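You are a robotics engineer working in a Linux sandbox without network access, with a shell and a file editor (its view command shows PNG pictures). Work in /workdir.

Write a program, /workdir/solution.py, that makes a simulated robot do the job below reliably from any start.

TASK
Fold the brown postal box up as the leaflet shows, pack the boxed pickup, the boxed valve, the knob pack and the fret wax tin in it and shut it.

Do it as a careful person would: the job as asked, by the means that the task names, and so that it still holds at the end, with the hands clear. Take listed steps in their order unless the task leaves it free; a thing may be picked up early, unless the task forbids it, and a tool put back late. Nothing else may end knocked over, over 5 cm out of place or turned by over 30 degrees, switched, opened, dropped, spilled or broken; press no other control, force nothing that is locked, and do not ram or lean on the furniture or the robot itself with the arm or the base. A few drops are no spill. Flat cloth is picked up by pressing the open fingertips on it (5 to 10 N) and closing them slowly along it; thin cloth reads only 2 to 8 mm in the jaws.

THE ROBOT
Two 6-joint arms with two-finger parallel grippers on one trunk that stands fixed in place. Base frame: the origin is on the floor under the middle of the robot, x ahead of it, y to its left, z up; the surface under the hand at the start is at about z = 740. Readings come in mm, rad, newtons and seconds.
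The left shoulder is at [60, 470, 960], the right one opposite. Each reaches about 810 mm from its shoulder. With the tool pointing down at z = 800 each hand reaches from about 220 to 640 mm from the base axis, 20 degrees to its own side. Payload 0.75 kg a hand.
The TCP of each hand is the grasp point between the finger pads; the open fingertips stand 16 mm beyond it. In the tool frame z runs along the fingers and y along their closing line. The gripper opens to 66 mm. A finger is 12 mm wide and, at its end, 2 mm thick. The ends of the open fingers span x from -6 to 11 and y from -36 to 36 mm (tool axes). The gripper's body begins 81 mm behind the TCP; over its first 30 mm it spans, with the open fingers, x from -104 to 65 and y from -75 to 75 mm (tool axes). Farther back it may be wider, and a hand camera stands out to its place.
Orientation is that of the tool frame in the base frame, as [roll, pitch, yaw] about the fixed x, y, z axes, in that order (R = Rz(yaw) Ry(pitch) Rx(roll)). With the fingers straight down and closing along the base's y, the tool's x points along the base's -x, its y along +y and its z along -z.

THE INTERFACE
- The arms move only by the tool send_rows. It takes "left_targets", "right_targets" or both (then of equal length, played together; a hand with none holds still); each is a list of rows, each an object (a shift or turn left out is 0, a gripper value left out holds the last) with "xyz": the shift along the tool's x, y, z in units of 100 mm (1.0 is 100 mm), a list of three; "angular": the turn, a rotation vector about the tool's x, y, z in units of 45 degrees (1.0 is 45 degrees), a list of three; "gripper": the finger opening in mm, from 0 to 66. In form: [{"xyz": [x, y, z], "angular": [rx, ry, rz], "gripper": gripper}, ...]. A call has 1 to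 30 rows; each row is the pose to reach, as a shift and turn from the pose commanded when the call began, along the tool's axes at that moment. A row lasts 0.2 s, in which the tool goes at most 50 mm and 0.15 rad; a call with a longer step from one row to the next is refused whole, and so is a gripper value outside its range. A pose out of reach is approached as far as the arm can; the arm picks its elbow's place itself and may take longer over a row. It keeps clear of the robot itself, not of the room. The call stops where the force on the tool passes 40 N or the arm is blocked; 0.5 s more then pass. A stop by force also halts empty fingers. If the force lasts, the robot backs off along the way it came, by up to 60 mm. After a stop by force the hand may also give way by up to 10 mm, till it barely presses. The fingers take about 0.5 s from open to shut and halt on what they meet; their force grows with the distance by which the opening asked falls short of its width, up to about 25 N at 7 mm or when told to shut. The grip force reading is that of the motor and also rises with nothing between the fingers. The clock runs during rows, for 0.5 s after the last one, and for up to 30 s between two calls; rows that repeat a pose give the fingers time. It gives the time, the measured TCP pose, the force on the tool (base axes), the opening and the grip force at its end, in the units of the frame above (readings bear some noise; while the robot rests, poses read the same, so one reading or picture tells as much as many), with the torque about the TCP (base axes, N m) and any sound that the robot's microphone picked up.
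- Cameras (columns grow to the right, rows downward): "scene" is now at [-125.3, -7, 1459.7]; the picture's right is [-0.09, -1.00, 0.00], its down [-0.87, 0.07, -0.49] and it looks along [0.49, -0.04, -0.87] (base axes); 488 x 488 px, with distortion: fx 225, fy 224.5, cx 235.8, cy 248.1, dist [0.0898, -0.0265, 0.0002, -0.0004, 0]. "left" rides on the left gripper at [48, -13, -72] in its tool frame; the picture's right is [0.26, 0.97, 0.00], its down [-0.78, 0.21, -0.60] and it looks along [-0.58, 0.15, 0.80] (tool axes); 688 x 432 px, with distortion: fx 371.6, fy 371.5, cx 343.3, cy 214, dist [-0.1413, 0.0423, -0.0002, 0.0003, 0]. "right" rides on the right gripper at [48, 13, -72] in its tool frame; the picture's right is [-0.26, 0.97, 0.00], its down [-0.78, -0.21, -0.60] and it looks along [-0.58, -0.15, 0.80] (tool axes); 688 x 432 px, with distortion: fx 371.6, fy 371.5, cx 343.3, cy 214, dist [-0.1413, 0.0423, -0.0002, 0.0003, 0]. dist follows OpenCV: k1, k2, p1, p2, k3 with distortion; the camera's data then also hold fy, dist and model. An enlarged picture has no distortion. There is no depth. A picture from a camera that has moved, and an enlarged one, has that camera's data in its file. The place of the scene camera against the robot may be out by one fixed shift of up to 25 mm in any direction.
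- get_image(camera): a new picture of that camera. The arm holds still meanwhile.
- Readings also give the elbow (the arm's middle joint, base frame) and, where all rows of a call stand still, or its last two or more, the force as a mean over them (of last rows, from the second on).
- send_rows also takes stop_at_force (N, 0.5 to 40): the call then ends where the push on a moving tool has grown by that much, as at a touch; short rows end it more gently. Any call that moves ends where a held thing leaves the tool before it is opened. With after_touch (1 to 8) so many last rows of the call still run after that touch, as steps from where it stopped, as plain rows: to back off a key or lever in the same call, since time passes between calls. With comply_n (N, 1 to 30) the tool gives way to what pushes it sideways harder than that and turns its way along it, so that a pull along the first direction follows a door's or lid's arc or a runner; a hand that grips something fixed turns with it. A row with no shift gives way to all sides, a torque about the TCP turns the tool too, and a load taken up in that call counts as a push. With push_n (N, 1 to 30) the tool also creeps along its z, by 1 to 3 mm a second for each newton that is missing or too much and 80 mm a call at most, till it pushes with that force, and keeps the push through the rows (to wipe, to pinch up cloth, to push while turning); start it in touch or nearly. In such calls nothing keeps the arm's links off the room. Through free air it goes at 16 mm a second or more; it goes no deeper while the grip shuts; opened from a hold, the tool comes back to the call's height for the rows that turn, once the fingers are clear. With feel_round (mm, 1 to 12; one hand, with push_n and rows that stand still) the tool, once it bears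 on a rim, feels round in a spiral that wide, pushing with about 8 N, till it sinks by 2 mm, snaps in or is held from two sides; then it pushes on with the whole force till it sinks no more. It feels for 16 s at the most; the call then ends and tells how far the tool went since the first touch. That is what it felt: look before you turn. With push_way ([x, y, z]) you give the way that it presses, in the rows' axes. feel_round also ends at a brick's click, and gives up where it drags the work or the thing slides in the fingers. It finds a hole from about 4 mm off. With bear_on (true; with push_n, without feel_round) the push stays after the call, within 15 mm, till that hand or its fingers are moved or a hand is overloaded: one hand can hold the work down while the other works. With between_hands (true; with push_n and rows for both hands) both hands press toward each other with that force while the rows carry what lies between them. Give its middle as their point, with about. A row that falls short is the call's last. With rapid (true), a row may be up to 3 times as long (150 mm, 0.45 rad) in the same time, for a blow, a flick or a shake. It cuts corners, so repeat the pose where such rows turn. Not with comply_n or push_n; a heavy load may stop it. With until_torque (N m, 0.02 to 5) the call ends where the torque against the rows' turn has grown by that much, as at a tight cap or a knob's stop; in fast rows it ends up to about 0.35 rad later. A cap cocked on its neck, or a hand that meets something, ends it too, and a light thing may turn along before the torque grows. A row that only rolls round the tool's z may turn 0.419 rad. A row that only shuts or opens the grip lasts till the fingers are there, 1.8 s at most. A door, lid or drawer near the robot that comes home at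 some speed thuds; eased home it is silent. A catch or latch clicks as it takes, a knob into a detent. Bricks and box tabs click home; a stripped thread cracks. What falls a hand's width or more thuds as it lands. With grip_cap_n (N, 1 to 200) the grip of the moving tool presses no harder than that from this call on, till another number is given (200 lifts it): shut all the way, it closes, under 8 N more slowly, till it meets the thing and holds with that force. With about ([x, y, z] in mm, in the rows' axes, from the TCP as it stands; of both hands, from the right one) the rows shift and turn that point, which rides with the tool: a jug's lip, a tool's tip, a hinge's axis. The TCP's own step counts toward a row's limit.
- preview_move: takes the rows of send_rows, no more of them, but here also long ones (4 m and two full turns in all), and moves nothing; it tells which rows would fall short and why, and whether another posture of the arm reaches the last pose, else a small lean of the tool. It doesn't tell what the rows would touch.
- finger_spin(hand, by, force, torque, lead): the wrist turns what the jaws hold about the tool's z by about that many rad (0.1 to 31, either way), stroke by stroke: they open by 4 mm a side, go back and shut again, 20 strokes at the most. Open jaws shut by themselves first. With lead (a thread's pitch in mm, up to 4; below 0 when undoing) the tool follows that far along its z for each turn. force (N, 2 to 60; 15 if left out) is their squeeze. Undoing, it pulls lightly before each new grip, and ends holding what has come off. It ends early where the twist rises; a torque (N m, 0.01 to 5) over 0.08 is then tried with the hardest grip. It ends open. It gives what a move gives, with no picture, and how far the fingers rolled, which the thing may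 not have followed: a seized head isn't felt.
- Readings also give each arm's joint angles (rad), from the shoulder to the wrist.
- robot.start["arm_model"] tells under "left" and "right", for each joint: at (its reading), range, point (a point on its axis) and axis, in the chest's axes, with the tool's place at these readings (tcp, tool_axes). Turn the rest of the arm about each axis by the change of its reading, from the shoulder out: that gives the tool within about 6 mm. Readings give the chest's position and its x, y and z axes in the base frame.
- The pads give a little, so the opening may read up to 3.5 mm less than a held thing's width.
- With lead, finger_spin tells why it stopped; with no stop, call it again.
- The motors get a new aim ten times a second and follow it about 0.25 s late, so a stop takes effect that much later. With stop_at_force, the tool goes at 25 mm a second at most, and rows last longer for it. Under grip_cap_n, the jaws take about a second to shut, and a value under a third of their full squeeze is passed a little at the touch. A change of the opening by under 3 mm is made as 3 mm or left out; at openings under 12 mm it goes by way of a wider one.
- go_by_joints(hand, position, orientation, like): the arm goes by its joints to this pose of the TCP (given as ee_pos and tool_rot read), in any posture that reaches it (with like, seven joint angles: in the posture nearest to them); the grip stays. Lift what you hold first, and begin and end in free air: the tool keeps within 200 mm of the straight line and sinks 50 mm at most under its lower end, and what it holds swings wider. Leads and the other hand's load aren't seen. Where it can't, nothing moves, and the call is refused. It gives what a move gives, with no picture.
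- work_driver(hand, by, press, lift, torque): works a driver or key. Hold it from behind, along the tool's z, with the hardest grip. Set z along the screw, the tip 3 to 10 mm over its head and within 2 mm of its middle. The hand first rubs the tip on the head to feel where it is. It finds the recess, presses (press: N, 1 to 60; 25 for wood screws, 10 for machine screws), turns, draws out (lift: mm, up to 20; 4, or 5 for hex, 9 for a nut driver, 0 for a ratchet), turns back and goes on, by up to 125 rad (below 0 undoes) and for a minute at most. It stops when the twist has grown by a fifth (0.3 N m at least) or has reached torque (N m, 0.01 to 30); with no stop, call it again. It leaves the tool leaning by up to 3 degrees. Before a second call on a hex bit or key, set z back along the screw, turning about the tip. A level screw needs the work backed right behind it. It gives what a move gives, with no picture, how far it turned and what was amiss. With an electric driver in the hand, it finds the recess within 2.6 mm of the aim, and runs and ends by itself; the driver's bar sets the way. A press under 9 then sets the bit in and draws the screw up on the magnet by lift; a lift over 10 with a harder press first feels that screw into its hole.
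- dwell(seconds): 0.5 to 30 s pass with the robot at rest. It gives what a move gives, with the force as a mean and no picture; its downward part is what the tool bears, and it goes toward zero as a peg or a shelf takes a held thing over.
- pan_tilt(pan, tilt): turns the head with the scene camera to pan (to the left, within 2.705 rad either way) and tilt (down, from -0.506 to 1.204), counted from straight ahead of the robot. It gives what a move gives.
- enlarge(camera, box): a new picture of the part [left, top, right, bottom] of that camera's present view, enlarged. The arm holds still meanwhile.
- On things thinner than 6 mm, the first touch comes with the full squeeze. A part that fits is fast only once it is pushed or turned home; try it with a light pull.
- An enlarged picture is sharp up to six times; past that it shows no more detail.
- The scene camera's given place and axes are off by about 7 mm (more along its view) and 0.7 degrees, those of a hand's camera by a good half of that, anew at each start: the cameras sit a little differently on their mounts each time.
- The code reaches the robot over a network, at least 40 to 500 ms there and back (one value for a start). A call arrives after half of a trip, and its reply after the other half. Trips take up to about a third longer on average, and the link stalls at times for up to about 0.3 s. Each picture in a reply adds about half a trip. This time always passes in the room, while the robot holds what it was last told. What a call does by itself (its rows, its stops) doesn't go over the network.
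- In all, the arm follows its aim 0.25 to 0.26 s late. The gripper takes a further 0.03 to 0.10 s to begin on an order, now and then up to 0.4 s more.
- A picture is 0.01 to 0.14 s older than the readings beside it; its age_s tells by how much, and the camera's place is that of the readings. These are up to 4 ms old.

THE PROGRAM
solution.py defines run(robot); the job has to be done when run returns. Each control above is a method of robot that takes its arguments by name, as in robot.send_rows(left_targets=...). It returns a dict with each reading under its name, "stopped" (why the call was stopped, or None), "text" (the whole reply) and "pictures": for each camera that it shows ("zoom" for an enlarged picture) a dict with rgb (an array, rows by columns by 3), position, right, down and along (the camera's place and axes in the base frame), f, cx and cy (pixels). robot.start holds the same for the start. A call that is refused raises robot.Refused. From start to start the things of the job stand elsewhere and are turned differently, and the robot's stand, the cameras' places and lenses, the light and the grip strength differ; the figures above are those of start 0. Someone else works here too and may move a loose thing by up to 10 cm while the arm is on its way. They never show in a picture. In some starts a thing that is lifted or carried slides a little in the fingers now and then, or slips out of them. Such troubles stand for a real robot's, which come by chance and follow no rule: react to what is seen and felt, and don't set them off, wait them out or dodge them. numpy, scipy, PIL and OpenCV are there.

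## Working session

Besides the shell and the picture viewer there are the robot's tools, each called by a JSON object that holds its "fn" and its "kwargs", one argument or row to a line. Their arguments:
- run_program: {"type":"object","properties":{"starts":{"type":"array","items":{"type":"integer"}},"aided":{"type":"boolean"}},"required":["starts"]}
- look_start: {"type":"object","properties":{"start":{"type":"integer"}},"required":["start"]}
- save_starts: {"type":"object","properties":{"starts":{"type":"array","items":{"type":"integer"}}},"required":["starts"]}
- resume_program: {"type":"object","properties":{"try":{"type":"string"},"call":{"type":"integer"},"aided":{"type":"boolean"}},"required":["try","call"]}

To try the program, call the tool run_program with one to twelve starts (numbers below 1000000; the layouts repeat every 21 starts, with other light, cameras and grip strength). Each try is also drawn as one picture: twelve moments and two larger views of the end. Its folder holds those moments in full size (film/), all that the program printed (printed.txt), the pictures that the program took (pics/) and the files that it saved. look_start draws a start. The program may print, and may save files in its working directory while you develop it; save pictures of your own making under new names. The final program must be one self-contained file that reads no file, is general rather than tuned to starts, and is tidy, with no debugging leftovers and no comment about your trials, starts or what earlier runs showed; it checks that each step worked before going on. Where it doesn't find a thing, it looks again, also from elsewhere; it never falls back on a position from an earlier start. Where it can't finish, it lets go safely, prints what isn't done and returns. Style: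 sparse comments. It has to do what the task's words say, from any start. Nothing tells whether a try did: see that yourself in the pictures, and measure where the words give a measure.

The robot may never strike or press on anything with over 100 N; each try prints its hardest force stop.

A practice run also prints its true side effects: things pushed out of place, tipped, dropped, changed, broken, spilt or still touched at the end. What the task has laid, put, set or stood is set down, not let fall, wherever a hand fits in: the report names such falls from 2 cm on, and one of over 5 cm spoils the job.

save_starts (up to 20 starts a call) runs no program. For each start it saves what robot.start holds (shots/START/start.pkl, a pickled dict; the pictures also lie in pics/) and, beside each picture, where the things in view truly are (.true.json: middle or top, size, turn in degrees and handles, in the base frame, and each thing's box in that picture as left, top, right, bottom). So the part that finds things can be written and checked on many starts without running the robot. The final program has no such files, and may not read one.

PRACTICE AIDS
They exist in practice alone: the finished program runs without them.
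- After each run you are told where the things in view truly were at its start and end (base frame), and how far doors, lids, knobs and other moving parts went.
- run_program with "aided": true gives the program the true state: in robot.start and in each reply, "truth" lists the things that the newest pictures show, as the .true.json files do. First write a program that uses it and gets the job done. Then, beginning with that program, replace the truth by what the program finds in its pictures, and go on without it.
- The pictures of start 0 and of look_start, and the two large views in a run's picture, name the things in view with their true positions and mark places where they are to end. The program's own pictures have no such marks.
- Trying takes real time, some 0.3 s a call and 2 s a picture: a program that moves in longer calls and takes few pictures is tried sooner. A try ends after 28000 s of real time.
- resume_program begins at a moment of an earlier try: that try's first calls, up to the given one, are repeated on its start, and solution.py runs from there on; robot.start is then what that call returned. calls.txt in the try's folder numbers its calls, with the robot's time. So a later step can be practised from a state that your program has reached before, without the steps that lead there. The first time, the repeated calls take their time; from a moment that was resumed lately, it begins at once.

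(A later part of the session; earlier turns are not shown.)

```bash
cd /workdir
sed -n '/STEP 10/,$p' runs/063_start105/log.txt | cut -c1-200 | head -48; echo; sed -n '/STEP 10/,/STEP 11/p' runs/063_start110/log.txt | cut -c1-200 | tail -14
```

```text
334 ==== STEP 10 raise the back wall t=858 cpu=33
335   m swing:765<aside:774 l [  0. 209. 130.] e[ 2.7 -1.5  2.3] g0.0/0 F[ 2. -2. -4.]
337   m swing:765<aside:774 r [  -4. -132.  170.] e[-0.9 -0.4 -1. ] g0.0/0 F[ 5.  4. -1.]
340 SEE clear_way:1096<raise_back:1372 [403.1 -31.8] 0.3 err[-4.  -3.1] -0.2  
340 FIND clear_way:1097<raise_back:1372 boxed pickup [ 486.7 -534.8] 61 true [ 492. -532.  752.] 61
340 FIND clear_way:1097<raise_back:1372 boxed valve [ 287. -382.] 46 true [ 292. -380.  753.] 47
340 FIND clear_way:1097<raise_back:1372 knob pack [365.8 442.5] 120 true [368. 445. 751.] 120
340 FIND clear_way:1097<raise_back:1372 fret wax tin [517.9 369.5] 0 true [519. 372. 750.] 67
341   m transit:288<park:785 l [  0. 210. 130.] e[1.6 1.  1.2] g65.9/66 F[-5.  4.  2.]
342   m transit:288<park:785 r [  -2. -210.  130.] e[ 1.8 -0.4  1.1] g65.9/66 F[-7. -3.  1.]
343 SEE square_up:865<pin:841 [403.1 -31.8] 0.3 err[-4.1 -3.1] -0.2  
344   m reach:761<pin:844 r [ -0. -15. 100.] e[-0.4 -1.8 -0.4] g0.0/0 F[-7. -6.  1.]
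345   m reach:762<pin:844 r [ -0. -15.  27.] e[-2.   0.4 -2.5] g0.0/0 F[1. 1. 2.]
346 SEE pin:845<raise_back:1375 [403.1 -31.5] 0.3 err[-4.2 -2.7] -0.2  
347   m pin:846<raise_back:1375 r [ -0. -10.  11.] e[-0.4 -0.2 -0.9] g0.0/0 F[-5. -5.  3.]
348   m pin:847<raise_back:1375 r [ -0. -10.   3.] e[0.8 1.5 0.1] g0.0/0 F[ 1. -1. 14.]
349 SEE pin:848<raise_back:1375 [403.6 -30.7] 0.4 err[-4.  -2.7] -0.1  
350   m reach:761<scoop:1160 l [  0. 338. 100.] e[-0.7 -0.6 -1.4] g59.9/60 F[ 8. -4. -3.]
351   m reach:762<scoop:1160 l [  0. 338.   8.] e[-0.8  0.3 -0.4] g59.9/60 F[ 0. -1.  2.]
352   m scoop:1162<raise_back:1376 l [  0. 332.   0.] e[-0.5 -1.2  0.3] g61.0/60 F[-6.  9.  9.] r [ -1. -11.   3.] e[ 0.7  1.8 -0.1] g0.0/0 F[-3. -9. 17.]
353   m scoop:1167<raise_back:1376 l [  0. 314.  35.] e[ 0.8  0.7 -0.2] g61.8/60 F[-3. 11.  1.]
354   m scoop:1171<raise_back:1376 l [  0. 341.   7.] e[ 0.2 -0.6  0.8] g59.9/60 F[ 2. -2.  3.] r [ -1. -11.   3.] e[ 0.4  0.7 -0.8] g0.0/0 F[-4. -6. 14.]
355 SEE scoop:1172<raise_back:1376 [403.9 -30.8] 0.1 err[-4.2 -2.4] -0.1 flap=32(23) 
356   m reach:761<raise_back:1385 l [ -0. 342.  40.] e[ 2.3 -0.4  0.5] g59.9/60 F[-4.  0.  3.]
357   m reach:762<raise_back:1385 l [ -0. 342.  14.] e[3.2 0.3 1.2] g59.9/60 F[-3.  0.  2.]
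358   m raise_back:1386<logged:1621 l [ -0. 320.   2.] e[ 1.5 -0.7  0.6] g59.9/60 F[-5.  2.  3.]
362   m raise_back:1392<logged:1621 l [ -0. 244. 144.] e[-1.3 -0.6 -1.8] g59.9/60 F[ 5. -2. -1.]
364 SEE see_lid:1367<raise_back:1394 [404.1 -31.2] 0.2 err[-4.3 -3.6] -0.1 flap=27 back=8(5) lid=25 
364 FAILED the back wall has not come up | raise_back:1395
366   m withdraw:796 r [ -1. -28. 130.] e[ 0.2 -1.6 -1.9] g0.0/0 F[ 1. -0. -5.]
367 SEE see_lid:1367<raise_back:1373 [403.9 -31.6] 0.0 err[-3.8  1.8] -0.1 flap=26(24) back=7 lid=26 
368   m reach:761<park:787 l [ -2. 210. 130.] e[0.1 0.6 0.1] g65.9/66 F[-4.  4.  0.]
369   m reach:762<park:787 l [ -2. 210. 130.] e[ 0.7 -0.6  0.7] g65.9/66 F[-5.  5.  2.]
370   m reach:761<park:787 r [  -2. -210.  130.] e[-0.7  0.4 -1.7] g0.0/0 F[ 7.  4. -1.]
371   m reach:762<park:787 r [  -2. -210.  130.] e[-0.6 -0.5 -1.8] g0.0/0 F[ 6.  4. -3.]
372 SEE square_up:865<pin:841 [403.8 -31.6] -0.0 err[-4.2 -3.2] -0.0 flap=26(24) back=7 lid=26(28) 
373   m reach:761<pin:844 r [ -0. -15. 100.] e[-0.2 -0.9 -1.1] g0.0/0 F[-6. -6. -0.]
374   m reach:762<pin:844 r [ -0. -15.  27.] e[-2.2 -1.5 -2.2] g0.0/0 F[1. 0. 3.]
375 SEE pin:845<raise_back:1375 [403.7 -31.3] 0.0 err[-4.  -3.2] -0.0 flap=26(24) back=7 lid=26(28) 
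376   m pin:846<raise_back:1375 r [  0. -10.  11.] e[-2.1  0.2 -1.9] g0.0/0 F[-6. -6.  3.]
377   m pin:847<raise_back:1375 r [  0. -10.   3.] e[-0.7  0.5 -0.4] g0.0/0 F[-5. -4. 12.]
378 SEE pin:848<raise_back:1375 [404.4 -30.8] 0.1 err[-3.9 -3.2] -0.3 flap=26(24) back=7 lid=26(28) 
379   m reach:761<raise_back:1385 l [  0. 342.  40.] e[-0.3 -0.5  0.7] g59.9/60 F[ 1. -1.  2.]
380   m reach:762<raise_back:1385 l [  0. 342.  14.] e[0.7 0.2 1.3] g59.9/60 F[-4.  0.  4.]
381   m raise_back:1386<logged:1621 l [ -0. 320.   2.] e[0.7 0.3 0.6] g59.6/60 F[-5.  2.  3.]
385   m raise_back:1392<logged:1621 l [ -0. 244. 144.] e[ 1.8 -0.6 -2.3] g59.6/60 F[ 5. -2. -1.]
387 SEE see_lid:1367<raise_back:1394 [404.6 -30.7] 0.0 err[-4.2 -3.4] 0.0 flap=27 back=7(5) lid=24 
387 FAILED the back wall has not come up | raise_back:1395

331   m pin:847<raise_back:1375 r [  0. -10.   3.] e[ 0.8  1.1 -0.6] g0.0/0 F[ 1.  0. 12.]
332 SEE pin:848<raise_back:1375 [408.  -29.9] 0.1 err[-0.2 -2.5] -0.4  
333   m reach:761<scoop:1160 l [  0. 338. 100.] e[ 0.1 -0.8 -0.6] g60.5/60 F[ 8. -4. -1.]
334   m reach:762<scoop:1160 l [  0. 338.   8.] e[-0.8  0.7  1.9] g60.5/60 F[ 2. -2.  4.]
335   m scoop:1162<raise_back:1376 l [ -0. 332.   0.] e[-0.8 -0.6 -0.1] g61.9/60 F[-5. 11.  7.] r [ -0. -11.   3.] e[ 0.6  1.  -1. ] g0.0/0 F[ 4. -5. 21.]
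336   m scoop:1167<raise_back:1376 l [  0. 314.  35.] e[ 0.4  1.5 -1.3] g62.3/60 F[-4. 12.  0.]
337   m scoop:1171<raise_back:1376 l [  0. 341.   7.] e[ 1.3 -1.1  1.2] g60.5/60 F[ 2. -2.  3.] r [ -0. -11.   3.] e[ 0.8  1.4 -0.5] g0.0/0 F[-2. -3. 15.]
338 SEE scoop:1172<raise_back:1376 [408.2 -29.6] -0.2 err[-0.1 -2. ] -0.6 flap=13(21) 
339   m reach:761<raise_back:1385 l [ -0. 342.  40.] e[ 2.8 -0.4  0. ] g60.5/60 F[-3.  1.  4.]
340   m reach:762<raise_back:1385 l [ -0. 342.  14.] e[ 2.5  0.4 -0.3] g60.5/60 F[-5.  1.  3.]
341   m raise_back:1386<logged:1621 l [ -0. 320.   2.] e[ 1.5 -0.3  0.5] g60.5/60 F[-6.  2.  4.]
345   m raise_back:1392<logged:1621 l [ -0. 244. 144.] e[ 1.1  0.5 -2.7] g60.5/60 F[ 6. -3.  0.]
347 SEE see_lid:1367<raise_back:1394 [408.3 -30. ] -0.1 err[-0.1 -2.6] -0.5 flap=23 back=41 lid=4 
347 ==== STEP 11 fold a wing in t=768 cpu=34
```

```bash
cd /workdir; sed -n '/STEP 2 /,/STEP 4 /p' runs/063_start119/log.txt | cut -c1-230 | head -75
```

```text
75 ==== STEP 2 fold a side up t=146 cpu=12
76   m transit:288<park:785 l [-55. 195. 130.] e[0.  0.5 1.2] g65.9/66 F[-6. -0.  1.]
77   m transit:288<park:785 r [ 198. -140.  130.] e[-0.   0.6  0.6] g65.9/66 F[-2. -6.  1.]
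78 SEE square_up:865<pin:841 [341.3  -7.2] 323.0 err[-5.9  3.8] 0.4  
79   m swing:765<aside:774 l [-55. 195. 130.] e[ 1.9 -0.5  0.5] g65.9/66 F[-5.  0.  2.]
81   m swing:765<aside:774 r [ 198. -140.  130.] e[-0.1  2.  -0.5] g65.9/66 F[-2. -4.  1.]
84 SEE clear_way:1096<square_up:868 [341.3  -7.2] 322.9 err[-5.9  3.9] 0.3  
84 FIND clear_way:1097<square_up:868 boxed pickup [ 528.3 -413.1] 73 true [ 532. -417.  752.] 73
84 FIND clear_way:1097<square_up:868 boxed valve [ 307.5 -318. ] 32 true [ 310. -322.  753.] 32
84 FIND clear_way:1097<square_up:868 knob pack [369.2 440.7] 1 true [377. 436. 751.] 0
84 FIND clear_way:1097<square_up:868 fret wax tin [601.6 352.2] 0 true [608. 346. 750.] 130
85   m transit:288<drag:890 r [ 60. -20. 100.] e[-0.  -0.2 -0.7] g0.0/0 F[-1. -7.  1.] l [-60. 310. 100.] e[-0.5  0.6 -0.9] g0.0/0 F[-6. -2.  1.]
86 SEE drag:891<square_up:869 [341.4  -7.2] 323.0 err[-5.9  3.9] 0.3  
87   m drag:892<square_up:869 r [ 60. -20.  13.] e[ 1.3  0.1 -1. ] g0.0/0 F[-1. -5.  3.] l [-60. 310.  13.] e[ 0.3 -1.3 -0.8] g0.0/0 F[-5. -3.  4.]
88   m drag:893<square_up:869 r [ 60. -20.   3.] e[ 0.3  0.7 -0.1] g0.0/0 F[-2. -8. 14.] l [-60. 310.   3.] e[ 0.8 -0.5 -2.1] g0.0/0 F[-3. -0. 13.]
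89   m drag:902<square_up:869 r [131.  48.   3.] e[ 6.1  0.1 -0.7] g0.0/0 F[ -7. -12.  11.] l [-163.  239.    3.] e[-5.9 -3.  -3.7] g0.0/0 F[ 5.  4. -2.]
90 SEE drag:904<square_up:869 [416.5  -6.9] 340.4 err[-5.8  4.4] 0.3  
91   m drag:902<square_up:869 r [ 77. -15.   3.] e[ 5.3 -1.2 -1.6] g0.0/0 F[-10. -11.  13.] l [-225.  165.    3.] e[-7.5 -2.9 -3.1] g0.0/0 F[ 5. -0. -4.]
92 SEE drag:904<square_up:869 [425.6  -5.2] 340.7 err[-5.6  4.5] 0.4  
93 REFUSED go_by_joints go_by_joints was refused: it found no way there; nothing moved
93 FAILED go_by_joints was refused: it found no way there; nothing moved | fold_side:1181 pin:841 square_up:869 drag:902 move:261 regain:272 anchor:211 call:189
94 REFUSED go_by_joints go_by_joints was refused: it found no way there; nothing moved
95   m reach:761<park:787 l [-72. 173. 130.] e[-15.8 -30.4  -0.3] g0.0/0 F[-6.  2. -0.]
96   m reach:762<park:787 l [-72. 173. 130.] e[-15.2 -30.5  -0.6] g0.0/0 F[-7.  1.  1.]
97   m reach:761<park:787 r [  67. -223.  130.] e[ 3.  -3.3 -3. ] g0.0/0 F[ 5.  6. -2.]
98   m reach:762<park:787 r [  67. -223.  130.] e[ 3.2 -4.  -3. ] g0.0/0 F[ 5.  5. -2.]
99 SEE square_up:865<pin:841 [419.4  -9.2] 340.2 err[-5.9  4.4] 0.4  
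100   m swing:765<aside:774 l [-69. 178. 130.] e[-13.9 -30.2  -0.7] g0.0/0 F[-5.  2.  1.]
101   m transit:288<swing:766 l [-233.  383.  240.] e[-14.4 -30.3   0.4] g65.5/66 F[ 7.  0. -0.]
102   m swing:765<aside:774 r [  73. -217.  130.] e[ 2.3 -5.4 -2.4] g0.0/0 F[ 4.  4. -2.]
103   m transit:288<swing:766 r [  59. -426.  240.] e[ 9.5 -1.4  3.9] g65.7/66 F[5. 3. 0.]
105 SEE clear_way:1096<square_up:868 [419.6  -9.3] 340.2 err[-5.7  4.4] 0.4  
105 FIND clear_way:1097<square_up:868 boxed pickup [ 528.5 -412.7] 73 true [ 532. -417.  752.] 73
105 FIND clear_way:1097<square_up:868 boxed valve [ 307.5 -318.1] 32 true [ 310. -322.  753.] 32
105 FIND clear_way:1097<square_up:868 knob pack [369.2 440.6] 0 true [377. 436. 751.] 0
105 FIND clear_way:1097<square_up:868 fret wax tin [601.7 352.4] 0 true [608. 346. 750.] 130
106   m transit:288<drag:890 r [  52. -168.  100.] e[ 0.6 -7.8 -4.1] g0.0/0 F[-5. -7.  1.] l [-60. 310. 100.] e[-14.3 -34.2   1. ] g0.0/0 F[-6. -1.  2.]
107 SEE drag:891<square_up:869 [419.6  -9.3] 340.1 err[-5.7  4.4] 0.4  
108   m drag:892<square_up:869 r [  52. -168.   13.] e[-0.6 -9.2 -3.6] g0.0/0 F[-4. -4.  2.] l [-60. 310.  13.] e[-13.8 -34.2   1.4] g0.0/0 F[-6. -1.  3.]
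109   m drag:893<square_up:869 r [  52. -168.    3.] e[ 1.6 -7.6 -1.1] g0.0/0 F[-4. -2. 16.] l [-60. 310.   3.] e[-13.7 -33.9  -1.9] g0.0/0 F[-4. -1. 10.]
110   m drag:902<square_up:869 r [ 108. -159.    3.] e[ 3.3 -6.3 -1.3] g0.0/0 F[-11.  -5.  16.] l [-160.  252.    3.] e[-20.5 -35.8  -0.7] g0.0/0 F[ 5.  1. -3.]
111 SEE drag:904<square_up:869 [420.4 -20.2] 356.5 err[-5.6  4.6] 0.3  
112   m drag:902<square_up:869 r [  63. -177.    3.] e[ 1.2 -6.3 -1.5] g0.0/0 F[-11.   2.  16.] l [-106.  284.    3.] e[-29.9 -29.5  -0.6] g0.0/0 F[ 5. -0. -2.]
113 SEE drag:904<square_up:869 [417.6 -25.3] 358.7 err[-5.6  4.3] 0.3  
114   m drag:902<square_up:869 r [  60. -175.    3.] e[ 0.  -6.2 -1.4] g0.0/0 F[-10.   3.  15.] l [-102.  288.    3.] e[-31.9 -28.2  -0.4] g0.0/0 F[ 6. -2. -4.]
115 SEE drag:904<square_up:869 [417.  -26.9] 359.3 err[-5.6  4.4] 0.3  
116   m drag:907<square_up:869 r [  59. -174.    3.] e[ 0.6 -6.4 -0.6] g0.0/0 F[-5. -2.  7.] l [-98. 291.   3.] e[-26.8 -25.4   2. ] g0.0/0 F[ 1. -0. -5.]
117   m drag:908<square_up:869 r [  59. -174.   11.] e[-3.1 -7.7 -4.2] g0.0/0 F[ 6.  3. -5.] l [-98. 291.  11.] e[-27.1 -25.1   1.3] g0.0/0 F[-0. -1. -5.]
118   m drag:909<square_up:869 r [  59. -174.  100.] e[-1.1 -4.5 -5.7] g0.0/0 F[-0. -1. -3.] l [-98. 291. 100.] e[-21.6 -24.6   0.9] g0.0/0 F[-1.  0. -4.]
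119   m reach:761<park:787 l [ -5. 209. 130.] e[-23.7 -24.3  -0.5] g0.0/0 F[-4.  4.  0.]
120   m reach:762<park:787 l [ -5. 209. 130.] e[-22.9 -25.5  -0.5] g0.0/0 F[-6.  4. -0.]
121   m reach:761<park:787 r [   1. -211.  130.] e[ 1.9 -4.7 -2.3] g0.0/0 F[ 7.  2. -3.]
122   m reach:762<park:787 r [   1. -211.  130.] e[ 1.  -5.  -1.4] g0.0/0 F[ 7.  4. -2.]
123 SEE square_up:865<pin:841 [416.  -27.2] 359.1 err[-5.9  4.4] 0.3  
124   m reach:761<pin:844 l [-72.  35. 100.] e[-24.1 -25.2  -0. ] g0.0/0 F[-3.  5.  2.]
125   m reach:762<pin:844 l [-72.  35.  24.] e[-24.6 -26.5   1.3] g0.0/0 F[-4.  5.  3.]
126 SEE pin:845<fold_side:1181 [416.  -27.2] 359.1 err[-5.8  4.5] 0.3  
127   m pin:846<fold_side:1181 l [-72.  25.  11.] e[-23.9 -26.4   0.7] g0.0/0 F[-3.  4.  4.]
128   m pin:847<fold_side:1181 l [-72.  25.   3.] e[-24.1 -26.6  -0.9] g0.0/0 F[-3.  3. 12.]
129 SEE pin:848<fold_side:1181 [416.2 -27.4] 359.1 err[-6.   4.7] 0.4  
130   m reach:761<scoop:1160 r [156. -10. 100.] e[ -6.2  -4.6 -13.9] g60.0/60 F[-12.  -5.   0.]
131   m reach:762<scoop:1160 r [156. -10.   8.] e[-5.6 -4.5 -5.3] g59.7/60 F[-9. -5.  5.]
132   m scoop:1162<fold_side:1184 r [150. -10.   0.] e[-2.5 -6.   1.6] g63.6/60 F[19.  3. -0.] l [-72.  25.   3.] e[-23.7 -26.8  -0.9] g0.0/0 F[-12.   3.  20.]
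133   m scoop:1167<fold_side:1184 r [132. -10.  37.] e[-21.5   2.9 -12.9] g59.1/60 F[10.  6.  0.]
134   m scoop:1171<fold_side:1184 r [158. -10.   9.] e[-9.5 -4.9 -8.8] g59.5/60 F[-12.  -8.   9.] l [-72.  25.   3.] e[-22.6 -26.7  -1.6] g0.0/0 F[ 0.  1. 11.]
135 SEE scoop:1172<fold_side:1184 [414.9 -30.2] 357.7 err[-5.7  4.5] 0.2 s+=-0 
136   m scoop:1162<fold_side:1184 r [150. -10.   0.] e[-3.8 -4.5  0.6] g64.0/60 F[21.  4. -1.] l [-72.  26.   3.] e[-21.7 -27.3  -1.6] g0.0/0 F[-10.  -2.  17.]
137   m scoop:1167<fold_side:1184 r [131. -10.  37.] e[-23.2   3.4 -13.3] g59.7/60 F[9. 6. 1.]
138   m scoop:1171<fold_side:1184 r [158. -10.   9.] e[-5.8 -4.8 -7.5] g59.9/60 F[-14.  -9.   8.] l [-72.  26.   3.] e[-19.9 -26.6  -1.7] g0.0/0 F[-0. -0.  9.]
139 SEE scoop:1172<fold_side:1184 [411.3 -32.9] 355.5 err[-5.7  4.7] 0.5 s+=0 
140   m scoop:1162<fold_side:1184 r [150. -10.   0.] e[-3.4 -5.9  0.6] g63.5/60 F[26.  7. -1.] l [-69.  27.   3.] e[-20.  -27.8  -1.8] g0.0/0 F[-8. -0. 18.]
141   m scoop:1167<fold_side:1184 r [131. -10.  37.] e[  1.5 -13.8  -4. ] g62.7/60 F[21.  2.  2.]
142   m scoop:1171<fold_side:1184 r [158. -10.   9.] e[-6.3 -6.  -8.3] g59.3/60 F[-10.  -6.   6.] l [-69.  27.   3.] e[-21.7 -28.1  -2.2] g0.0/0 F[-1. -1.  9.]
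143 SEE scoop:1172<fold_side:1184 [407.2 -36.7] 353.1 err[-5.6  4.4] 0.2 s+=14 
144   m reach:761<fold_side:1197 r [158. -50.  70.] e[ -3.6  -2.6 -10.2] g59.9/60 F[10.  6. -4.]
```

```bash
cd /workdir; grep -E "SEE inspect|STEP" runs/063_start105/log.txt | sed -E 's/\[[^]]*\] [-0-9.]+ err\[[^]]*\] [-0-9.]+//' | cut -c1-190 | sed -n 3,24p; grep "m fold_side:120" runs/063_start105/log.txt | cut -c1-120 | tail -9; cat > solution.py <<'EOF'
import cv2
def run(robot):
    r=robot.enlarge(camera='scene',box=[150,190,290,330]); cv2.imwrite('peek.png',r['pictures']['zoom']['rgb'][...,::-1])
    for h in('left','right'): cv2.imwrite(h+'.png',robot.get_image(camera=h)['pictures'][h]['rgb'][...,::-1])
    print([(t['name'][16:],t.get('now'),t.get('centre')) for t in r['truth'] if 'postal' in t['name']])
EOF
```

```text
94 ==== STEP 2 fold a side up t=218 cpu=16
143 SEE inspect:832<fold_side:1205  s+=88 e+-=-13 e++=-13 
143 ==== STEP 3 fold a side up t=332 cpu=20
174 SEE inspect:832<fold_side:1205  s+=88 e+-=-13 e++=-13 s-=92 e--=-31 e-+=-31 
174 ==== STEP 4 fold an ear in t=413 cpu=22
218 SEE inspect:832<fold_ear:1239  s+=81 e+-=92 e++=-13 s-=92 e--=-31 e-+=-31 
218 ==== STEP 5 fold an ear in t=519 cpu=26
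231 SEE inspect:832<fold_ear:1239  s+=81 e+-=88(91) e++=-13 s-=84 e--=90 e-+=-31 
231 ==== STEP 6 fold an ear in t=566 cpu=27
255 SEE inspect:832<fold_ear:1239  s+=81 e+-=88(91) e++=-13 s-=83 e--=88 e-+=91(89) 
255 ==== STEP 7 fold an ear in t=636 cpu=29
268 SEE inspect:832<fold_ear:1239  s+=82 e+-=88(91) e++=90(88) s-=83 e--=88 e-+=88 
268 ==== STEP 8 set the sides upright t=682 cpu=29
276 ==== STEP 9 roll the front wall over t=700 cpu=29
308 SEE inspect:832<see_front:1259  s+=88 e+-=88(91) e++=88 s-=88 e--=88 e-+=88 inner=58 front=22 top=7 
334 SEE inspect:832<see_front:1259  s+=90 e+-=90 e++=90 s-=90 e--=90 e-+=90 inner=90 front=89 top=86(90) 
334 ==== STEP 10 raise the back wall t=858 cpu=33
138   m fold_side:1202<logged:1621 r [ 55. -50.   3.] e[13.9  0.8 17.9] g60.3/60 F[-0. -5. 16.]
139   m fold_side:1204<logged:1621 r [142. -50.  42.] e[-0.2 -2.1 -2.5] g60.3/60 F[-9. -4.  3.]
164   m fold_side:1202<logged:1621 r [-62. -50.  26.] e[-0.3  3.8  4.5] g60.3/60 F[-6. -5.  7.]
165   m fold_side:1202<logged:1621 r [-59. -50.  19.] e[-0.5  4.4  6.9] g60.3/60 F[-7. -6. 11.]
166   m fold_side:1202<logged:1621 r [-56. -50.  14.] e[-0.   4.   7.3] g60.3/60 F[-8. -8. 13.]
167   m fold_side:1202<logged:1621 r [-57. -50.  15.] e[-0.5  3.8  6.5] g59.9/60 F[2. 4. 4.]
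168   m fold_side:1202<logged:1621 r [-57. -50.  16.] e[-1.1  4.1  8.6] g59.9/60 F[3. 7. 3.]
169   m fold_side:1202<logged:1621 r [-56. -50.  13.] e[1.7 4.4 6.2] g59.9/60 F[-7. -5. 10.]
170   m fold_side:1204<logged:1621 r [-142.  -50.   42.] e[ 0.1 -1.2 -1.6] g59.9/60 F[ 4.  5. -3.]
```

{"fn": "resume_program", "kwargs": {
  "try": "063_start105",
  "call": 358,
  "aided": true
}}

```text
start 105: the program ran to its end; ended at 913 s after 3 calls; force stops 0; side effects: spares box is still touched; picture: runs/064_start105/film.png
truly, at the start (base frame, mm): brown postal box middle [436.0, -85.0, 741.0], turned 2.0 degrees; boxed pickup middle [492.0, -532.0, 752.0], turned 61.0 degrees; brown postal box inside top [436.0, -83.0, 743.0], turned 2.0 degrees; boxed valve middle [292.0, -380.0, 753.0], turned 47.0 degrees; knob pack middle [282.0, 264.0, 751.0], turned 91.0 degrees; fret wax tin middle [428.0, 317.0, 750.0], turned -113.0 degrees; brown postal box left lid wing middle [316.0, 125.0, 741.0], turned to 0.0 degrees (shut 90.0, open 0.0); brown postal box left back ear middle [309.0, 18.0, 741.0], turned to 0.0 degrees (shut 90.0, open 0.0); brown postal box lid middle [428.0, 126.0, 741.0], turned to 0.0 degrees (shut 90.0, open 0.0); brown postal box back wall middle [432.0, 23.0, 741.0], turned to -0.0 degrees (shut 90.0, open 0.0); brown postal box inner wall middle [443.0, -252.0, 741.0], turned to -0.0 degrees (shut 90.0, open 0.0); brown postal box lid flap middle [424.0, 225.0, 741.0], turned to 0.0 degrees (shut 90.0, open 0.0); brown postal box left side middle [313.0, -90.0, 741.0], turned to 0.0 degrees (shut 90.0, open 0.0); brown postal box wall top middle [442.0, -223.0, 741.0], turned to -0.0 degrees (shut 90.0, open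 0.0); brown postal box front wall middle [440.0, -193.0, 741.0], turned to -0.0 degrees (shut 90.0, open 0.0); brown postal box right lid wing middle [540.0, 134.0, 741.0], turned to 0.0 degrees (shut 90.0, open 0.0)
truly, at the end (base frame, mm): brown postal box middle [408.0, -28.0, 741.0], turned 0.0 degrees; boxed pickup middle [492.0, -532.0, 752.0], turned 61.0 degrees; brown postal box inside top [408.0, -26.0, 743.0], turned 0.0 degrees; boxed valve middle [292.0, -380.0, 753.0], turned 47.0 degrees; knob pack middle [368.0, 445.0, 751.0], turned 120.0 degrees; brown postal box lid flap middle [407.0, 280.0, 750.0], turned to 23.2 degrees (shut 90.0, open 0.0); brown postal box inner wall middle [408.0, -103.0, 768.0], turned to 89.3 degrees (shut 90.0, open 0.0); brown postal box front wall middle [408.0, -110.0, 768.0], turned to 89.5 degrees (shut 90.0, open 0.0); brown postal box wall top middle [408.0, -107.0, 795.0], turned to 89.9 degrees (shut 90.0, open 0.0); brown postal box right front ear middle [476.0, -106.0, 768.0], turned to 89.6 degrees (shut 90.0, open 0.0); brown postal box right side middle [505.0, -28.0, 768.0], turned to 89.4 degrees (shut 90.0, open 0.0); brown postal box left side middle [311.0, -29.0, 768.0], turned to 89.8 degrees (shut 90.0, open 0.0); brown postal box lid middle [407.0, 183.0, 741.0], turned to -0.0 degrees (shut 90.0, open 0.0); brown postal box right back ear middle [475.0, 52.0, 768.0], turned to 87.6 degrees (shut 90.0, open 0.0); brown postal box left back ear middle [340.0, 51.0, 768.0], turned to 88.4 degrees (shut 90.0, open 0.0); brown postal box back wall middle [408.0, 80.0, 741.0], turned to 0.0 degrees (shut 90.0, open 0.0)
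truly, parts that move: brown postal box left lid wing turns from 90 (shut) to 0 (open) degrees: 0 at the start, 0 to 0.1 on the way, 0.1 at the end; brown postal box left back ear turns from 90 (shut) to 0 (open) degrees: 0 at the start, -63.5 to 154.1 on the way, 88.4 at the end; brown postal box lid turns from 90 (shut) to 0 (open) degrees: 0 at the start, -0.1 to 0.1 on the way, -0 at the end; brown postal box back wall turns from 90 (shut) to 0 (open) degrees: -0 at the start, -1.5 to 0.2 on the way, 0 at the end; brown postal box inner wall turns from 90 (shut) to 0 (open) degrees: -0 at the start, -0 to 132.1 on the way, 89.3 at the end; brown postal box lid flap turns from 90 (shut) to 0 (open) degrees: 0 at the start, 0 to 51.3 on the way, 23.2 at the end; brown postal box left side turns from 90 (shut) to 0 (open) degrees: 0 at the start, 0 to 156.5 on the way, 89.8 at the end; brown postal box wall top turns from 90 (shut) to 0 (open) degrees: -0 at the start, -0.2 to 91.5 on the way, 89.9 at the end
[('', None, [408.0, -28.0, 741.0]), (' inside', None, None), (' lid flap', 23.2, [407.0, 280.0, 750.0]), (' inner wall', 89.3, [408.0, -103.0, 768.0]), (' front wall', 89.5, [408.0, -110.0, 768.0]), (' wall top', 89.9, [408.0, -107.0, 795.0]), (' right front ear', 89.6, [476.0, -106.0, 768.0]), (' left front ear', 89.6, [341.0, -107.0, 768.0]), (' right side', 89.4, [505.0, -28.0, 768.0]), (' left side', 89.8, [311.0, -29.0, 768.0]), (' lid', -0.0, [407.0, 183.0, 742.0]), (' right back ear', 87.6, [475.0, 52.0, 768.0])]
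```

```bash
cd /workdir; wc -l src/*.py; cat src/p1_arm.py
```

```text
   11 src/dbg0.py
   77 src/dbg1.py
  306 src/p1_arm.py
  135 src/p2_things.py
  223 src/p3_see.py
  477 src/p4_job.py
  397 src/p5_fold.py
 1626 total
"""Fold the brown postal box as its leaflet shows, pack the four things into it and shut it.

The arms and the scene camera are first calibrated on the outline of the flat blank. One hand then
holds the blank down while the other folds, and each fold is measured before the next one begins.
Lengths are in mm, forces in N, angles of creases and of the hand in degrees.
"""
import copy
import re
from dataclasses import dataclass, field, replace
from functools import partial

import cv2
import numpy as np
from scipy.ndimage import gaussian_filter1d, map_coordinates
from scipy.spatial.transform import Rotation

HANDS = ('left', 'right')
TABLE, TABLE_EDGE = 740.0, 335.0
UP = np.array([0.0, 0.0, 1.0])
DOWN = np.diag([-1.0, 1.0, -1.0])


class Failed(Exception):
    """A step did not work."""


def sind(a):
    return np.sin(np.radians(a))


def cosd(a):
    return np.cos(np.radians(a))


def unit(v):
    return v / np.linalg.norm(v, axis=-1, keepdims=True)


def rot(vector):
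    return cv2.Rodrigues(np.array(vector, float))[0]


def turn_between(a, b):
    return Rotation.from_matrix(a.T @ b).as_rotvec()


# ---------------------------------------------------------------- arms

JOINTS = [0, 1, 3, 4, 5, 6]
STIFFNESS = np.array([135.0, 300.0, 250.0, 60.0, 60.0, 14.0])
# Likely size of an arm's errors: joint zeros, shift and turn of its base, shift and turn of its camera.
ARM_ERRORS = np.repeat([0.03, 0.03, 6.0, 0.01, 4.0, 0.006], 3)


def joints(reply, hand):
    return np.array(reply[hand + '_joint angles'])[JOINTS]


@dataclass
class Pose:
    """The point `at` of the tool lies at `p` and pushes with `push`."""
    p: np.ndarray
    R: np.ndarray
    grip: float
    at: np.ndarray = (0.0, 0.0, 0.0)
    push: np.ndarray = (0.0, 0.0, 0.0)

    def __post_init__(self):
        self.p, self.at, self.push = (np.array(v, float) for v in (self.p, self.at, self.push))

    @property
    def tcp(self):
        return self.p - self.R @ self.at

    def but(self, shift=0.0, **changes):
        pose = replace(self, **changes)
        pose.p = pose.p + shift
        return pose

    def slack(self, shift=0.0, **changes):
        return self.but(shift, push=np.zeros(3), **changes)

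    def toward(self, other, t):
        return Pose(self.p + (other.p - self.p) * t, self.R @ rot(turn_between(self.R, other.R) * t),
                    self.grip + (other.grip - self.grip) * t, other.at, self.push + (other.push - self.push) * t)


class Chain:
    def __init__(self, model, chest, errors):
        points, tilt = np.array(model['point'])[JOINTS] + chest, rot(errors[9:12])
        shift = points[1] - tilt @ points[1] + errors[6:9]
        left, _, right = np.linalg.svd(np.array(model['tool_axes']).T)
        self.zero = np.array(model['at'])[JOINTS] - errors[:6]
        self.limits = np.array(model['range'])[JOINTS].T
        self.points = points @ tilt.T + shift
        self.axes = unit(np.array(model['axis'])[JOINTS]) @ tilt.T
        self.tcp = tilt @ (np.array(model['tcp']) + chest) + shift
        self.tool = tilt @ left @ right

    def links(self, q):
        R, t, points, axes = np.eye(3), np.zeros(3), [], []
        for axis, point, angle in zip(self.axes, self.points, q - self.zero):
            points.append(R @ point + t)
            axes.append(R @ axis)
            R = R @ rot(axis * angle)
            t = points[-1] - R @ point
        return R @ self.tcp + t, R @ self.tool, np.array(points), np.array(axes)

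    def forward(self, q):
        return self.links(q)[:2]

    def jacobian(self, q):
        p, R, points, axes = self.links(q)
        return p, R, np.hstack([np.cross(axes, p - points), axes]).T

    def inverse(self, p, R, q):
        weight = np.repeat([1.0, 200.0], 3)
        for _ in range(40):
            at, axes, J = self.jacobian(q)
            miss = np.r_[p - at, axes @ turn_between(axes, R)] * weight
            if miss @ miss < 1e-4:
                break
            J = J * weight[:, None]
            step = np.linalg.solve(J.T @ J + np.eye(6) * (1 + 0.02 * min(miss @ miss, 1e4)), J.T @ miss)
            q = np.clip(q + step * min(1, 0.5 / np.abs(step).max()), *self.limits)
        return q, np.linalg.norm(miss)


class Arm:
    """Turns true poses and pushes into commands, allowing for calibration, joint friction and softness."""

    def __init__(self, hand, start):
        self.hand, self.model, self.chest = hand, start['arm_model'][hand], np.array(start['chest position'])
        self.errors = np.zeros(len(ARM_ERRORS))
        self.read = self.true = Chain(self.model, self.chest, self.errors)
        self.q, self.lead = joints(start, hand), np.zeros(6)
        self.command = self.read.forward(self.q)
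        self.pose = Pose(*self.command, 66.0)

    def calibrate(self, errors):
        self.errors, self.true = errors, Chain(self.model, self.chest, errors)
        self.pose = Pose(*self.true.forward(self.q), self.pose.grip)

    def friction_band(self, q):
        p, _, points, axes = self.read.links(q)

        def lever(joint, point):
            return np.cross(point - points[joint], -UP) @ axes[joint] / 1000

        palm = (points[4] + p) / 2
        sag = np.array([0, 0, 0, -0.06 * lever(3, palm), -0.045 * lever(4, palm), 0])
        shoulder = 0.0205 + 0.07 * lever(1, points[2]) + 0.013 * lever(1, points[4])
        return (sag - [0.0037, shoulder, 0.0137, 0.002, 0.0036, 0.006],
                sag + [0.0027, -0.0012, 0.001, 0.005, 0.0043, 0.003])

    def aim(self, pose):
        q, miss = self.true.inverse(pose.tcp, pose.R, self.q)
        if miss > 3:
            raise Failed(f'the {self.hand} hand cannot reach {pose.p.round()}')
        self.lead = np.clip(self.lead + 8 * (q - self.q), *self.friction_band(q))
        self.q, self.pose = q, pose
        torque = self.true.jacobian(q)[2].T @ np.r_[pose.push, np.cross(pose.R @ pose.at, pose.push)] / 1000
        return Pose(*self.read.forward(q + self.lead + torque / STIFFNESS), pose.grip)

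    def posture(self, pose):
        """Joint angles that reach a pose with the elbow up and the wrist unflipped, and the miss that remains."""
        way = pose.tcp - 200 * pose.R[:, 2] - self.true.points[1]
        waist = np.arctan2(way[1], way[0]) * np.sign(self.true.axes[0, 2])
        found = [self.true.inverse(pose.tcp, pose.R, np.array([waist, 0.5, 1.3, 0, 1.2, roll]))
                 for roll in (0, 1.6, -1.6)]
        return min(found, key=lambda f: f[1] + abs(f[0][3]) + 5 * (f[0][4] < 0))

    def camera(self, given, q):
        (read_p, read_R), (p, R) = self.read.forward(q), self.true.forward(q)
        eye = p + R @ (read_R.T @ (given[0] - read_p) + self.errors[12:15])
        return eye, given[1] @ (R @ rot(self.errors[15:]) @ read_R.T).T


class Rig:
    def __init__(self, robot):
        self.robot, self.last, self.heard = robot, robot.start, []
        self.arms = {hand: Arm(hand, robot.start) for hand in HANDS}
        self.scene, self.scene_errors = None, np.zeros(6)

    def call(self, name, **arguments):
        try:
            reply = getattr(self.robot, name)(**arguments)
        except self.robot.Refused as refusal:
            raise Failed(f'{name} was refused: {refusal}') from refusal
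        if 'left_ee_pos' in reply:
            self.last = reply
        self.heard += re.findall('click|thud', ''.join(re.findall('heard:.*', reply['text'])))
        return reply

    def pose(self, hand):
        return self.arms[hand].pose

    def tip(self, hand):
        """Where the point of the tool that was last steered has got to."""
        p, R = self.arms[hand].true.forward(joints(self.last, hand))
        return p + R @ self.pose(hand).at

    def opening(self, hand):
        return self.last[hand + '_grip_width']

    def wait(self, seconds):
        self.call('dwell', seconds=seconds)

    def anchor(self, hand, p, R):
        """Command a pose outright: rows count from the commanded pose, which is unknown at first and after a stop."""
        self.call('go_by_joints', hand=hand, position=p.tolist(), like=list(self.last[hand + '_joint angles']),
                  orientation=Rotation.from_matrix(R).as_euler('xyz').tolist())
        self.arms[hand].command = p, R

    def settle(self, hand):
        arm = self.arms[hand]
        arm.q = joints(self.last, hand)
        arm.pose = arm.pose.slack(p=self.tip(hand), R=arm.true.forward(arm.q)[1])
        arm.lead = np.clip(arm.read.inverse(*arm.command, arm.q)[0] - arm.q, *arm.friction_band(arm.q))

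    def plan(self, ways, step, turn):
        rows = {hand: [Pose(*self.arms[hand].command, self.pose(hand).grip)] for hand in ways}
        for i in range(max(map(len, ways.values()))):
            legs = {}
            for hand, way in ways.items():
                now, goal = self.pose(hand), way[min(i, len(way) - 1)]
                legs[hand] = now.but(p=now.tcp + now.R @ goal.at, at=goal.at), goal
            for t in self.fractions(legs.values(), step, turn):
                hops = {hand: (rows[hand][-1], self.arms[hand].aim(a.toward(b, t))) for hand, (a, b) in legs.items()}
                for u in self.fractions(hops.values(), 48, 0.145):
                    for hand, (a, b) in hops.items():
                        rows[hand].append(a.toward(b, u))
        return {hand: row[1:] for hand, row in rows.items()}

    @staticmethod
    def fractions(legs, step, turn):
        count = max(max(1, np.linalg.norm(b.p - a.p) / step, np.linalg.norm(turn_between(a.R, b.R)) / turn,
                        np.linalg.norm(b.push - a.push) / 6) for a, b in legs)
        return np.linspace(0, 1, int(np.ceil(count - 1e-6)) + 1)[1:]

    def move(self, ways, step=25.0, turn=0.1, hold=0, **options):
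        """Take each hand in `ways` through its pose or list of poses, in rows of at most `step` mm and `turn` rad."""
        before = copy.deepcopy(self.arms)
        try:
            rows = self.plan({hand: way if isinstance(way, list) else [way] for hand, way in ways.items()}, step, turn)
        except Failed:
            self.arms = before
            raise
        rows = {hand: row + row[-1:] * hold for hand, row in rows.items()}
        while any(rows.values()):
            targets = {}
            for hand, row in rows.items():
                p, R = self.arms[hand].command
                targets[hand + '_targets'] = [
                    {'xyz': (R.T @ (pose.p - p) / 100).tolist(), 'gripper': float(np.clip(pose.grip, 0, 66)),
                     'angular': (turn_between(R, pose.R) / (np.pi / 4)).tolist()} for pose in row[:30]]
            reply = self.call('send_rows', **targets, **options)
            trouble = reply['stopped'] or ''.join(re.findall('.*out of reach.*', reply['text']))
            slipped = re.search(r'row (\d+).*held thing left', trouble)
            if trouble and not slipped:
                self.regain()
                raise Failed(trouble)
            played = int(slipped[1]) if slipped else 30
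            for hand, row in rows.items():
                self.arms[hand].command, rows[hand] = (row[:played][-1].p, row[:played][-1].R), row[played:]
            for hand in HANDS if slipped else ():
                self.anchor(hand, *self.arms[hand].command)

    def regain(self):
        for hand, arm in self.arms.items():
            p, R = arm.read.forward(joints(self.last, hand))
            self.anchor(hand, p + 8 * UP, R)
            self.settle(hand)

    def transit(self, goals, **options):
        """Swing to far poses by the joints, without dipping on the way."""
        ends, ways = {}, {}
        for hand, goal in goals.items():
            ends[hand], miss = self.arms[hand].posture(goal)
            if miss > 2:
                raise Failed(f'the {hand} hand cannot reach {goal.p.round()}')
        count = max(int(np.abs(q - self.arms[hand].q).max() / 0.07) + 2 for hand, q in ends.items())
        for hand, goal in goals.items():
            arm = self.arms[hand]
            way = [Pose(*arm.true.forward(q), goal.grip) for q in np.linspace(arm.q, ends[hand], count)]
            heights = np.linspace(way[0].p[2], way[-1].p[2], count)
            ways[hand] = [pose.but(max(0, z - pose.p[2]) * UP) for pose, z in zip(way, heights)][1:-1] + [goal]
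        self.move(ways, step=36, turn=0.125, **options)

    def look(self, hand):
        view = View(self.call('get_image', camera=hand)['pictures'][hand], joints(self.last, hand))
        view.camera = self.arms[hand].camera(view.given, view.q)
        return view

    def overlook(self, points):
        """An enlarged scene picture that takes in these points."""
        pixels = self.scene.project(points, corrected(self.scene.given, self.scene_errors))
        middle, half = (pixels.min(0) + pixels.max(0)) / 2, np.ptp(pixels, axis=0).max() / 2
        size = np.array(self.scene.labels.shape[::-1])
        half = np.clip(half, size.min() / 12, size.min() / 2)
        middle = np.clip(middle, half, size - half)
        box = np.r_[middle - half, middle + half].round().astype(int).tolist()
        view = View(self.call('enlarge', camera='scene', box=box)['pictures']['zoom'])
        view.camera = corrected(view.given, self.scene_errors)
        return view
```

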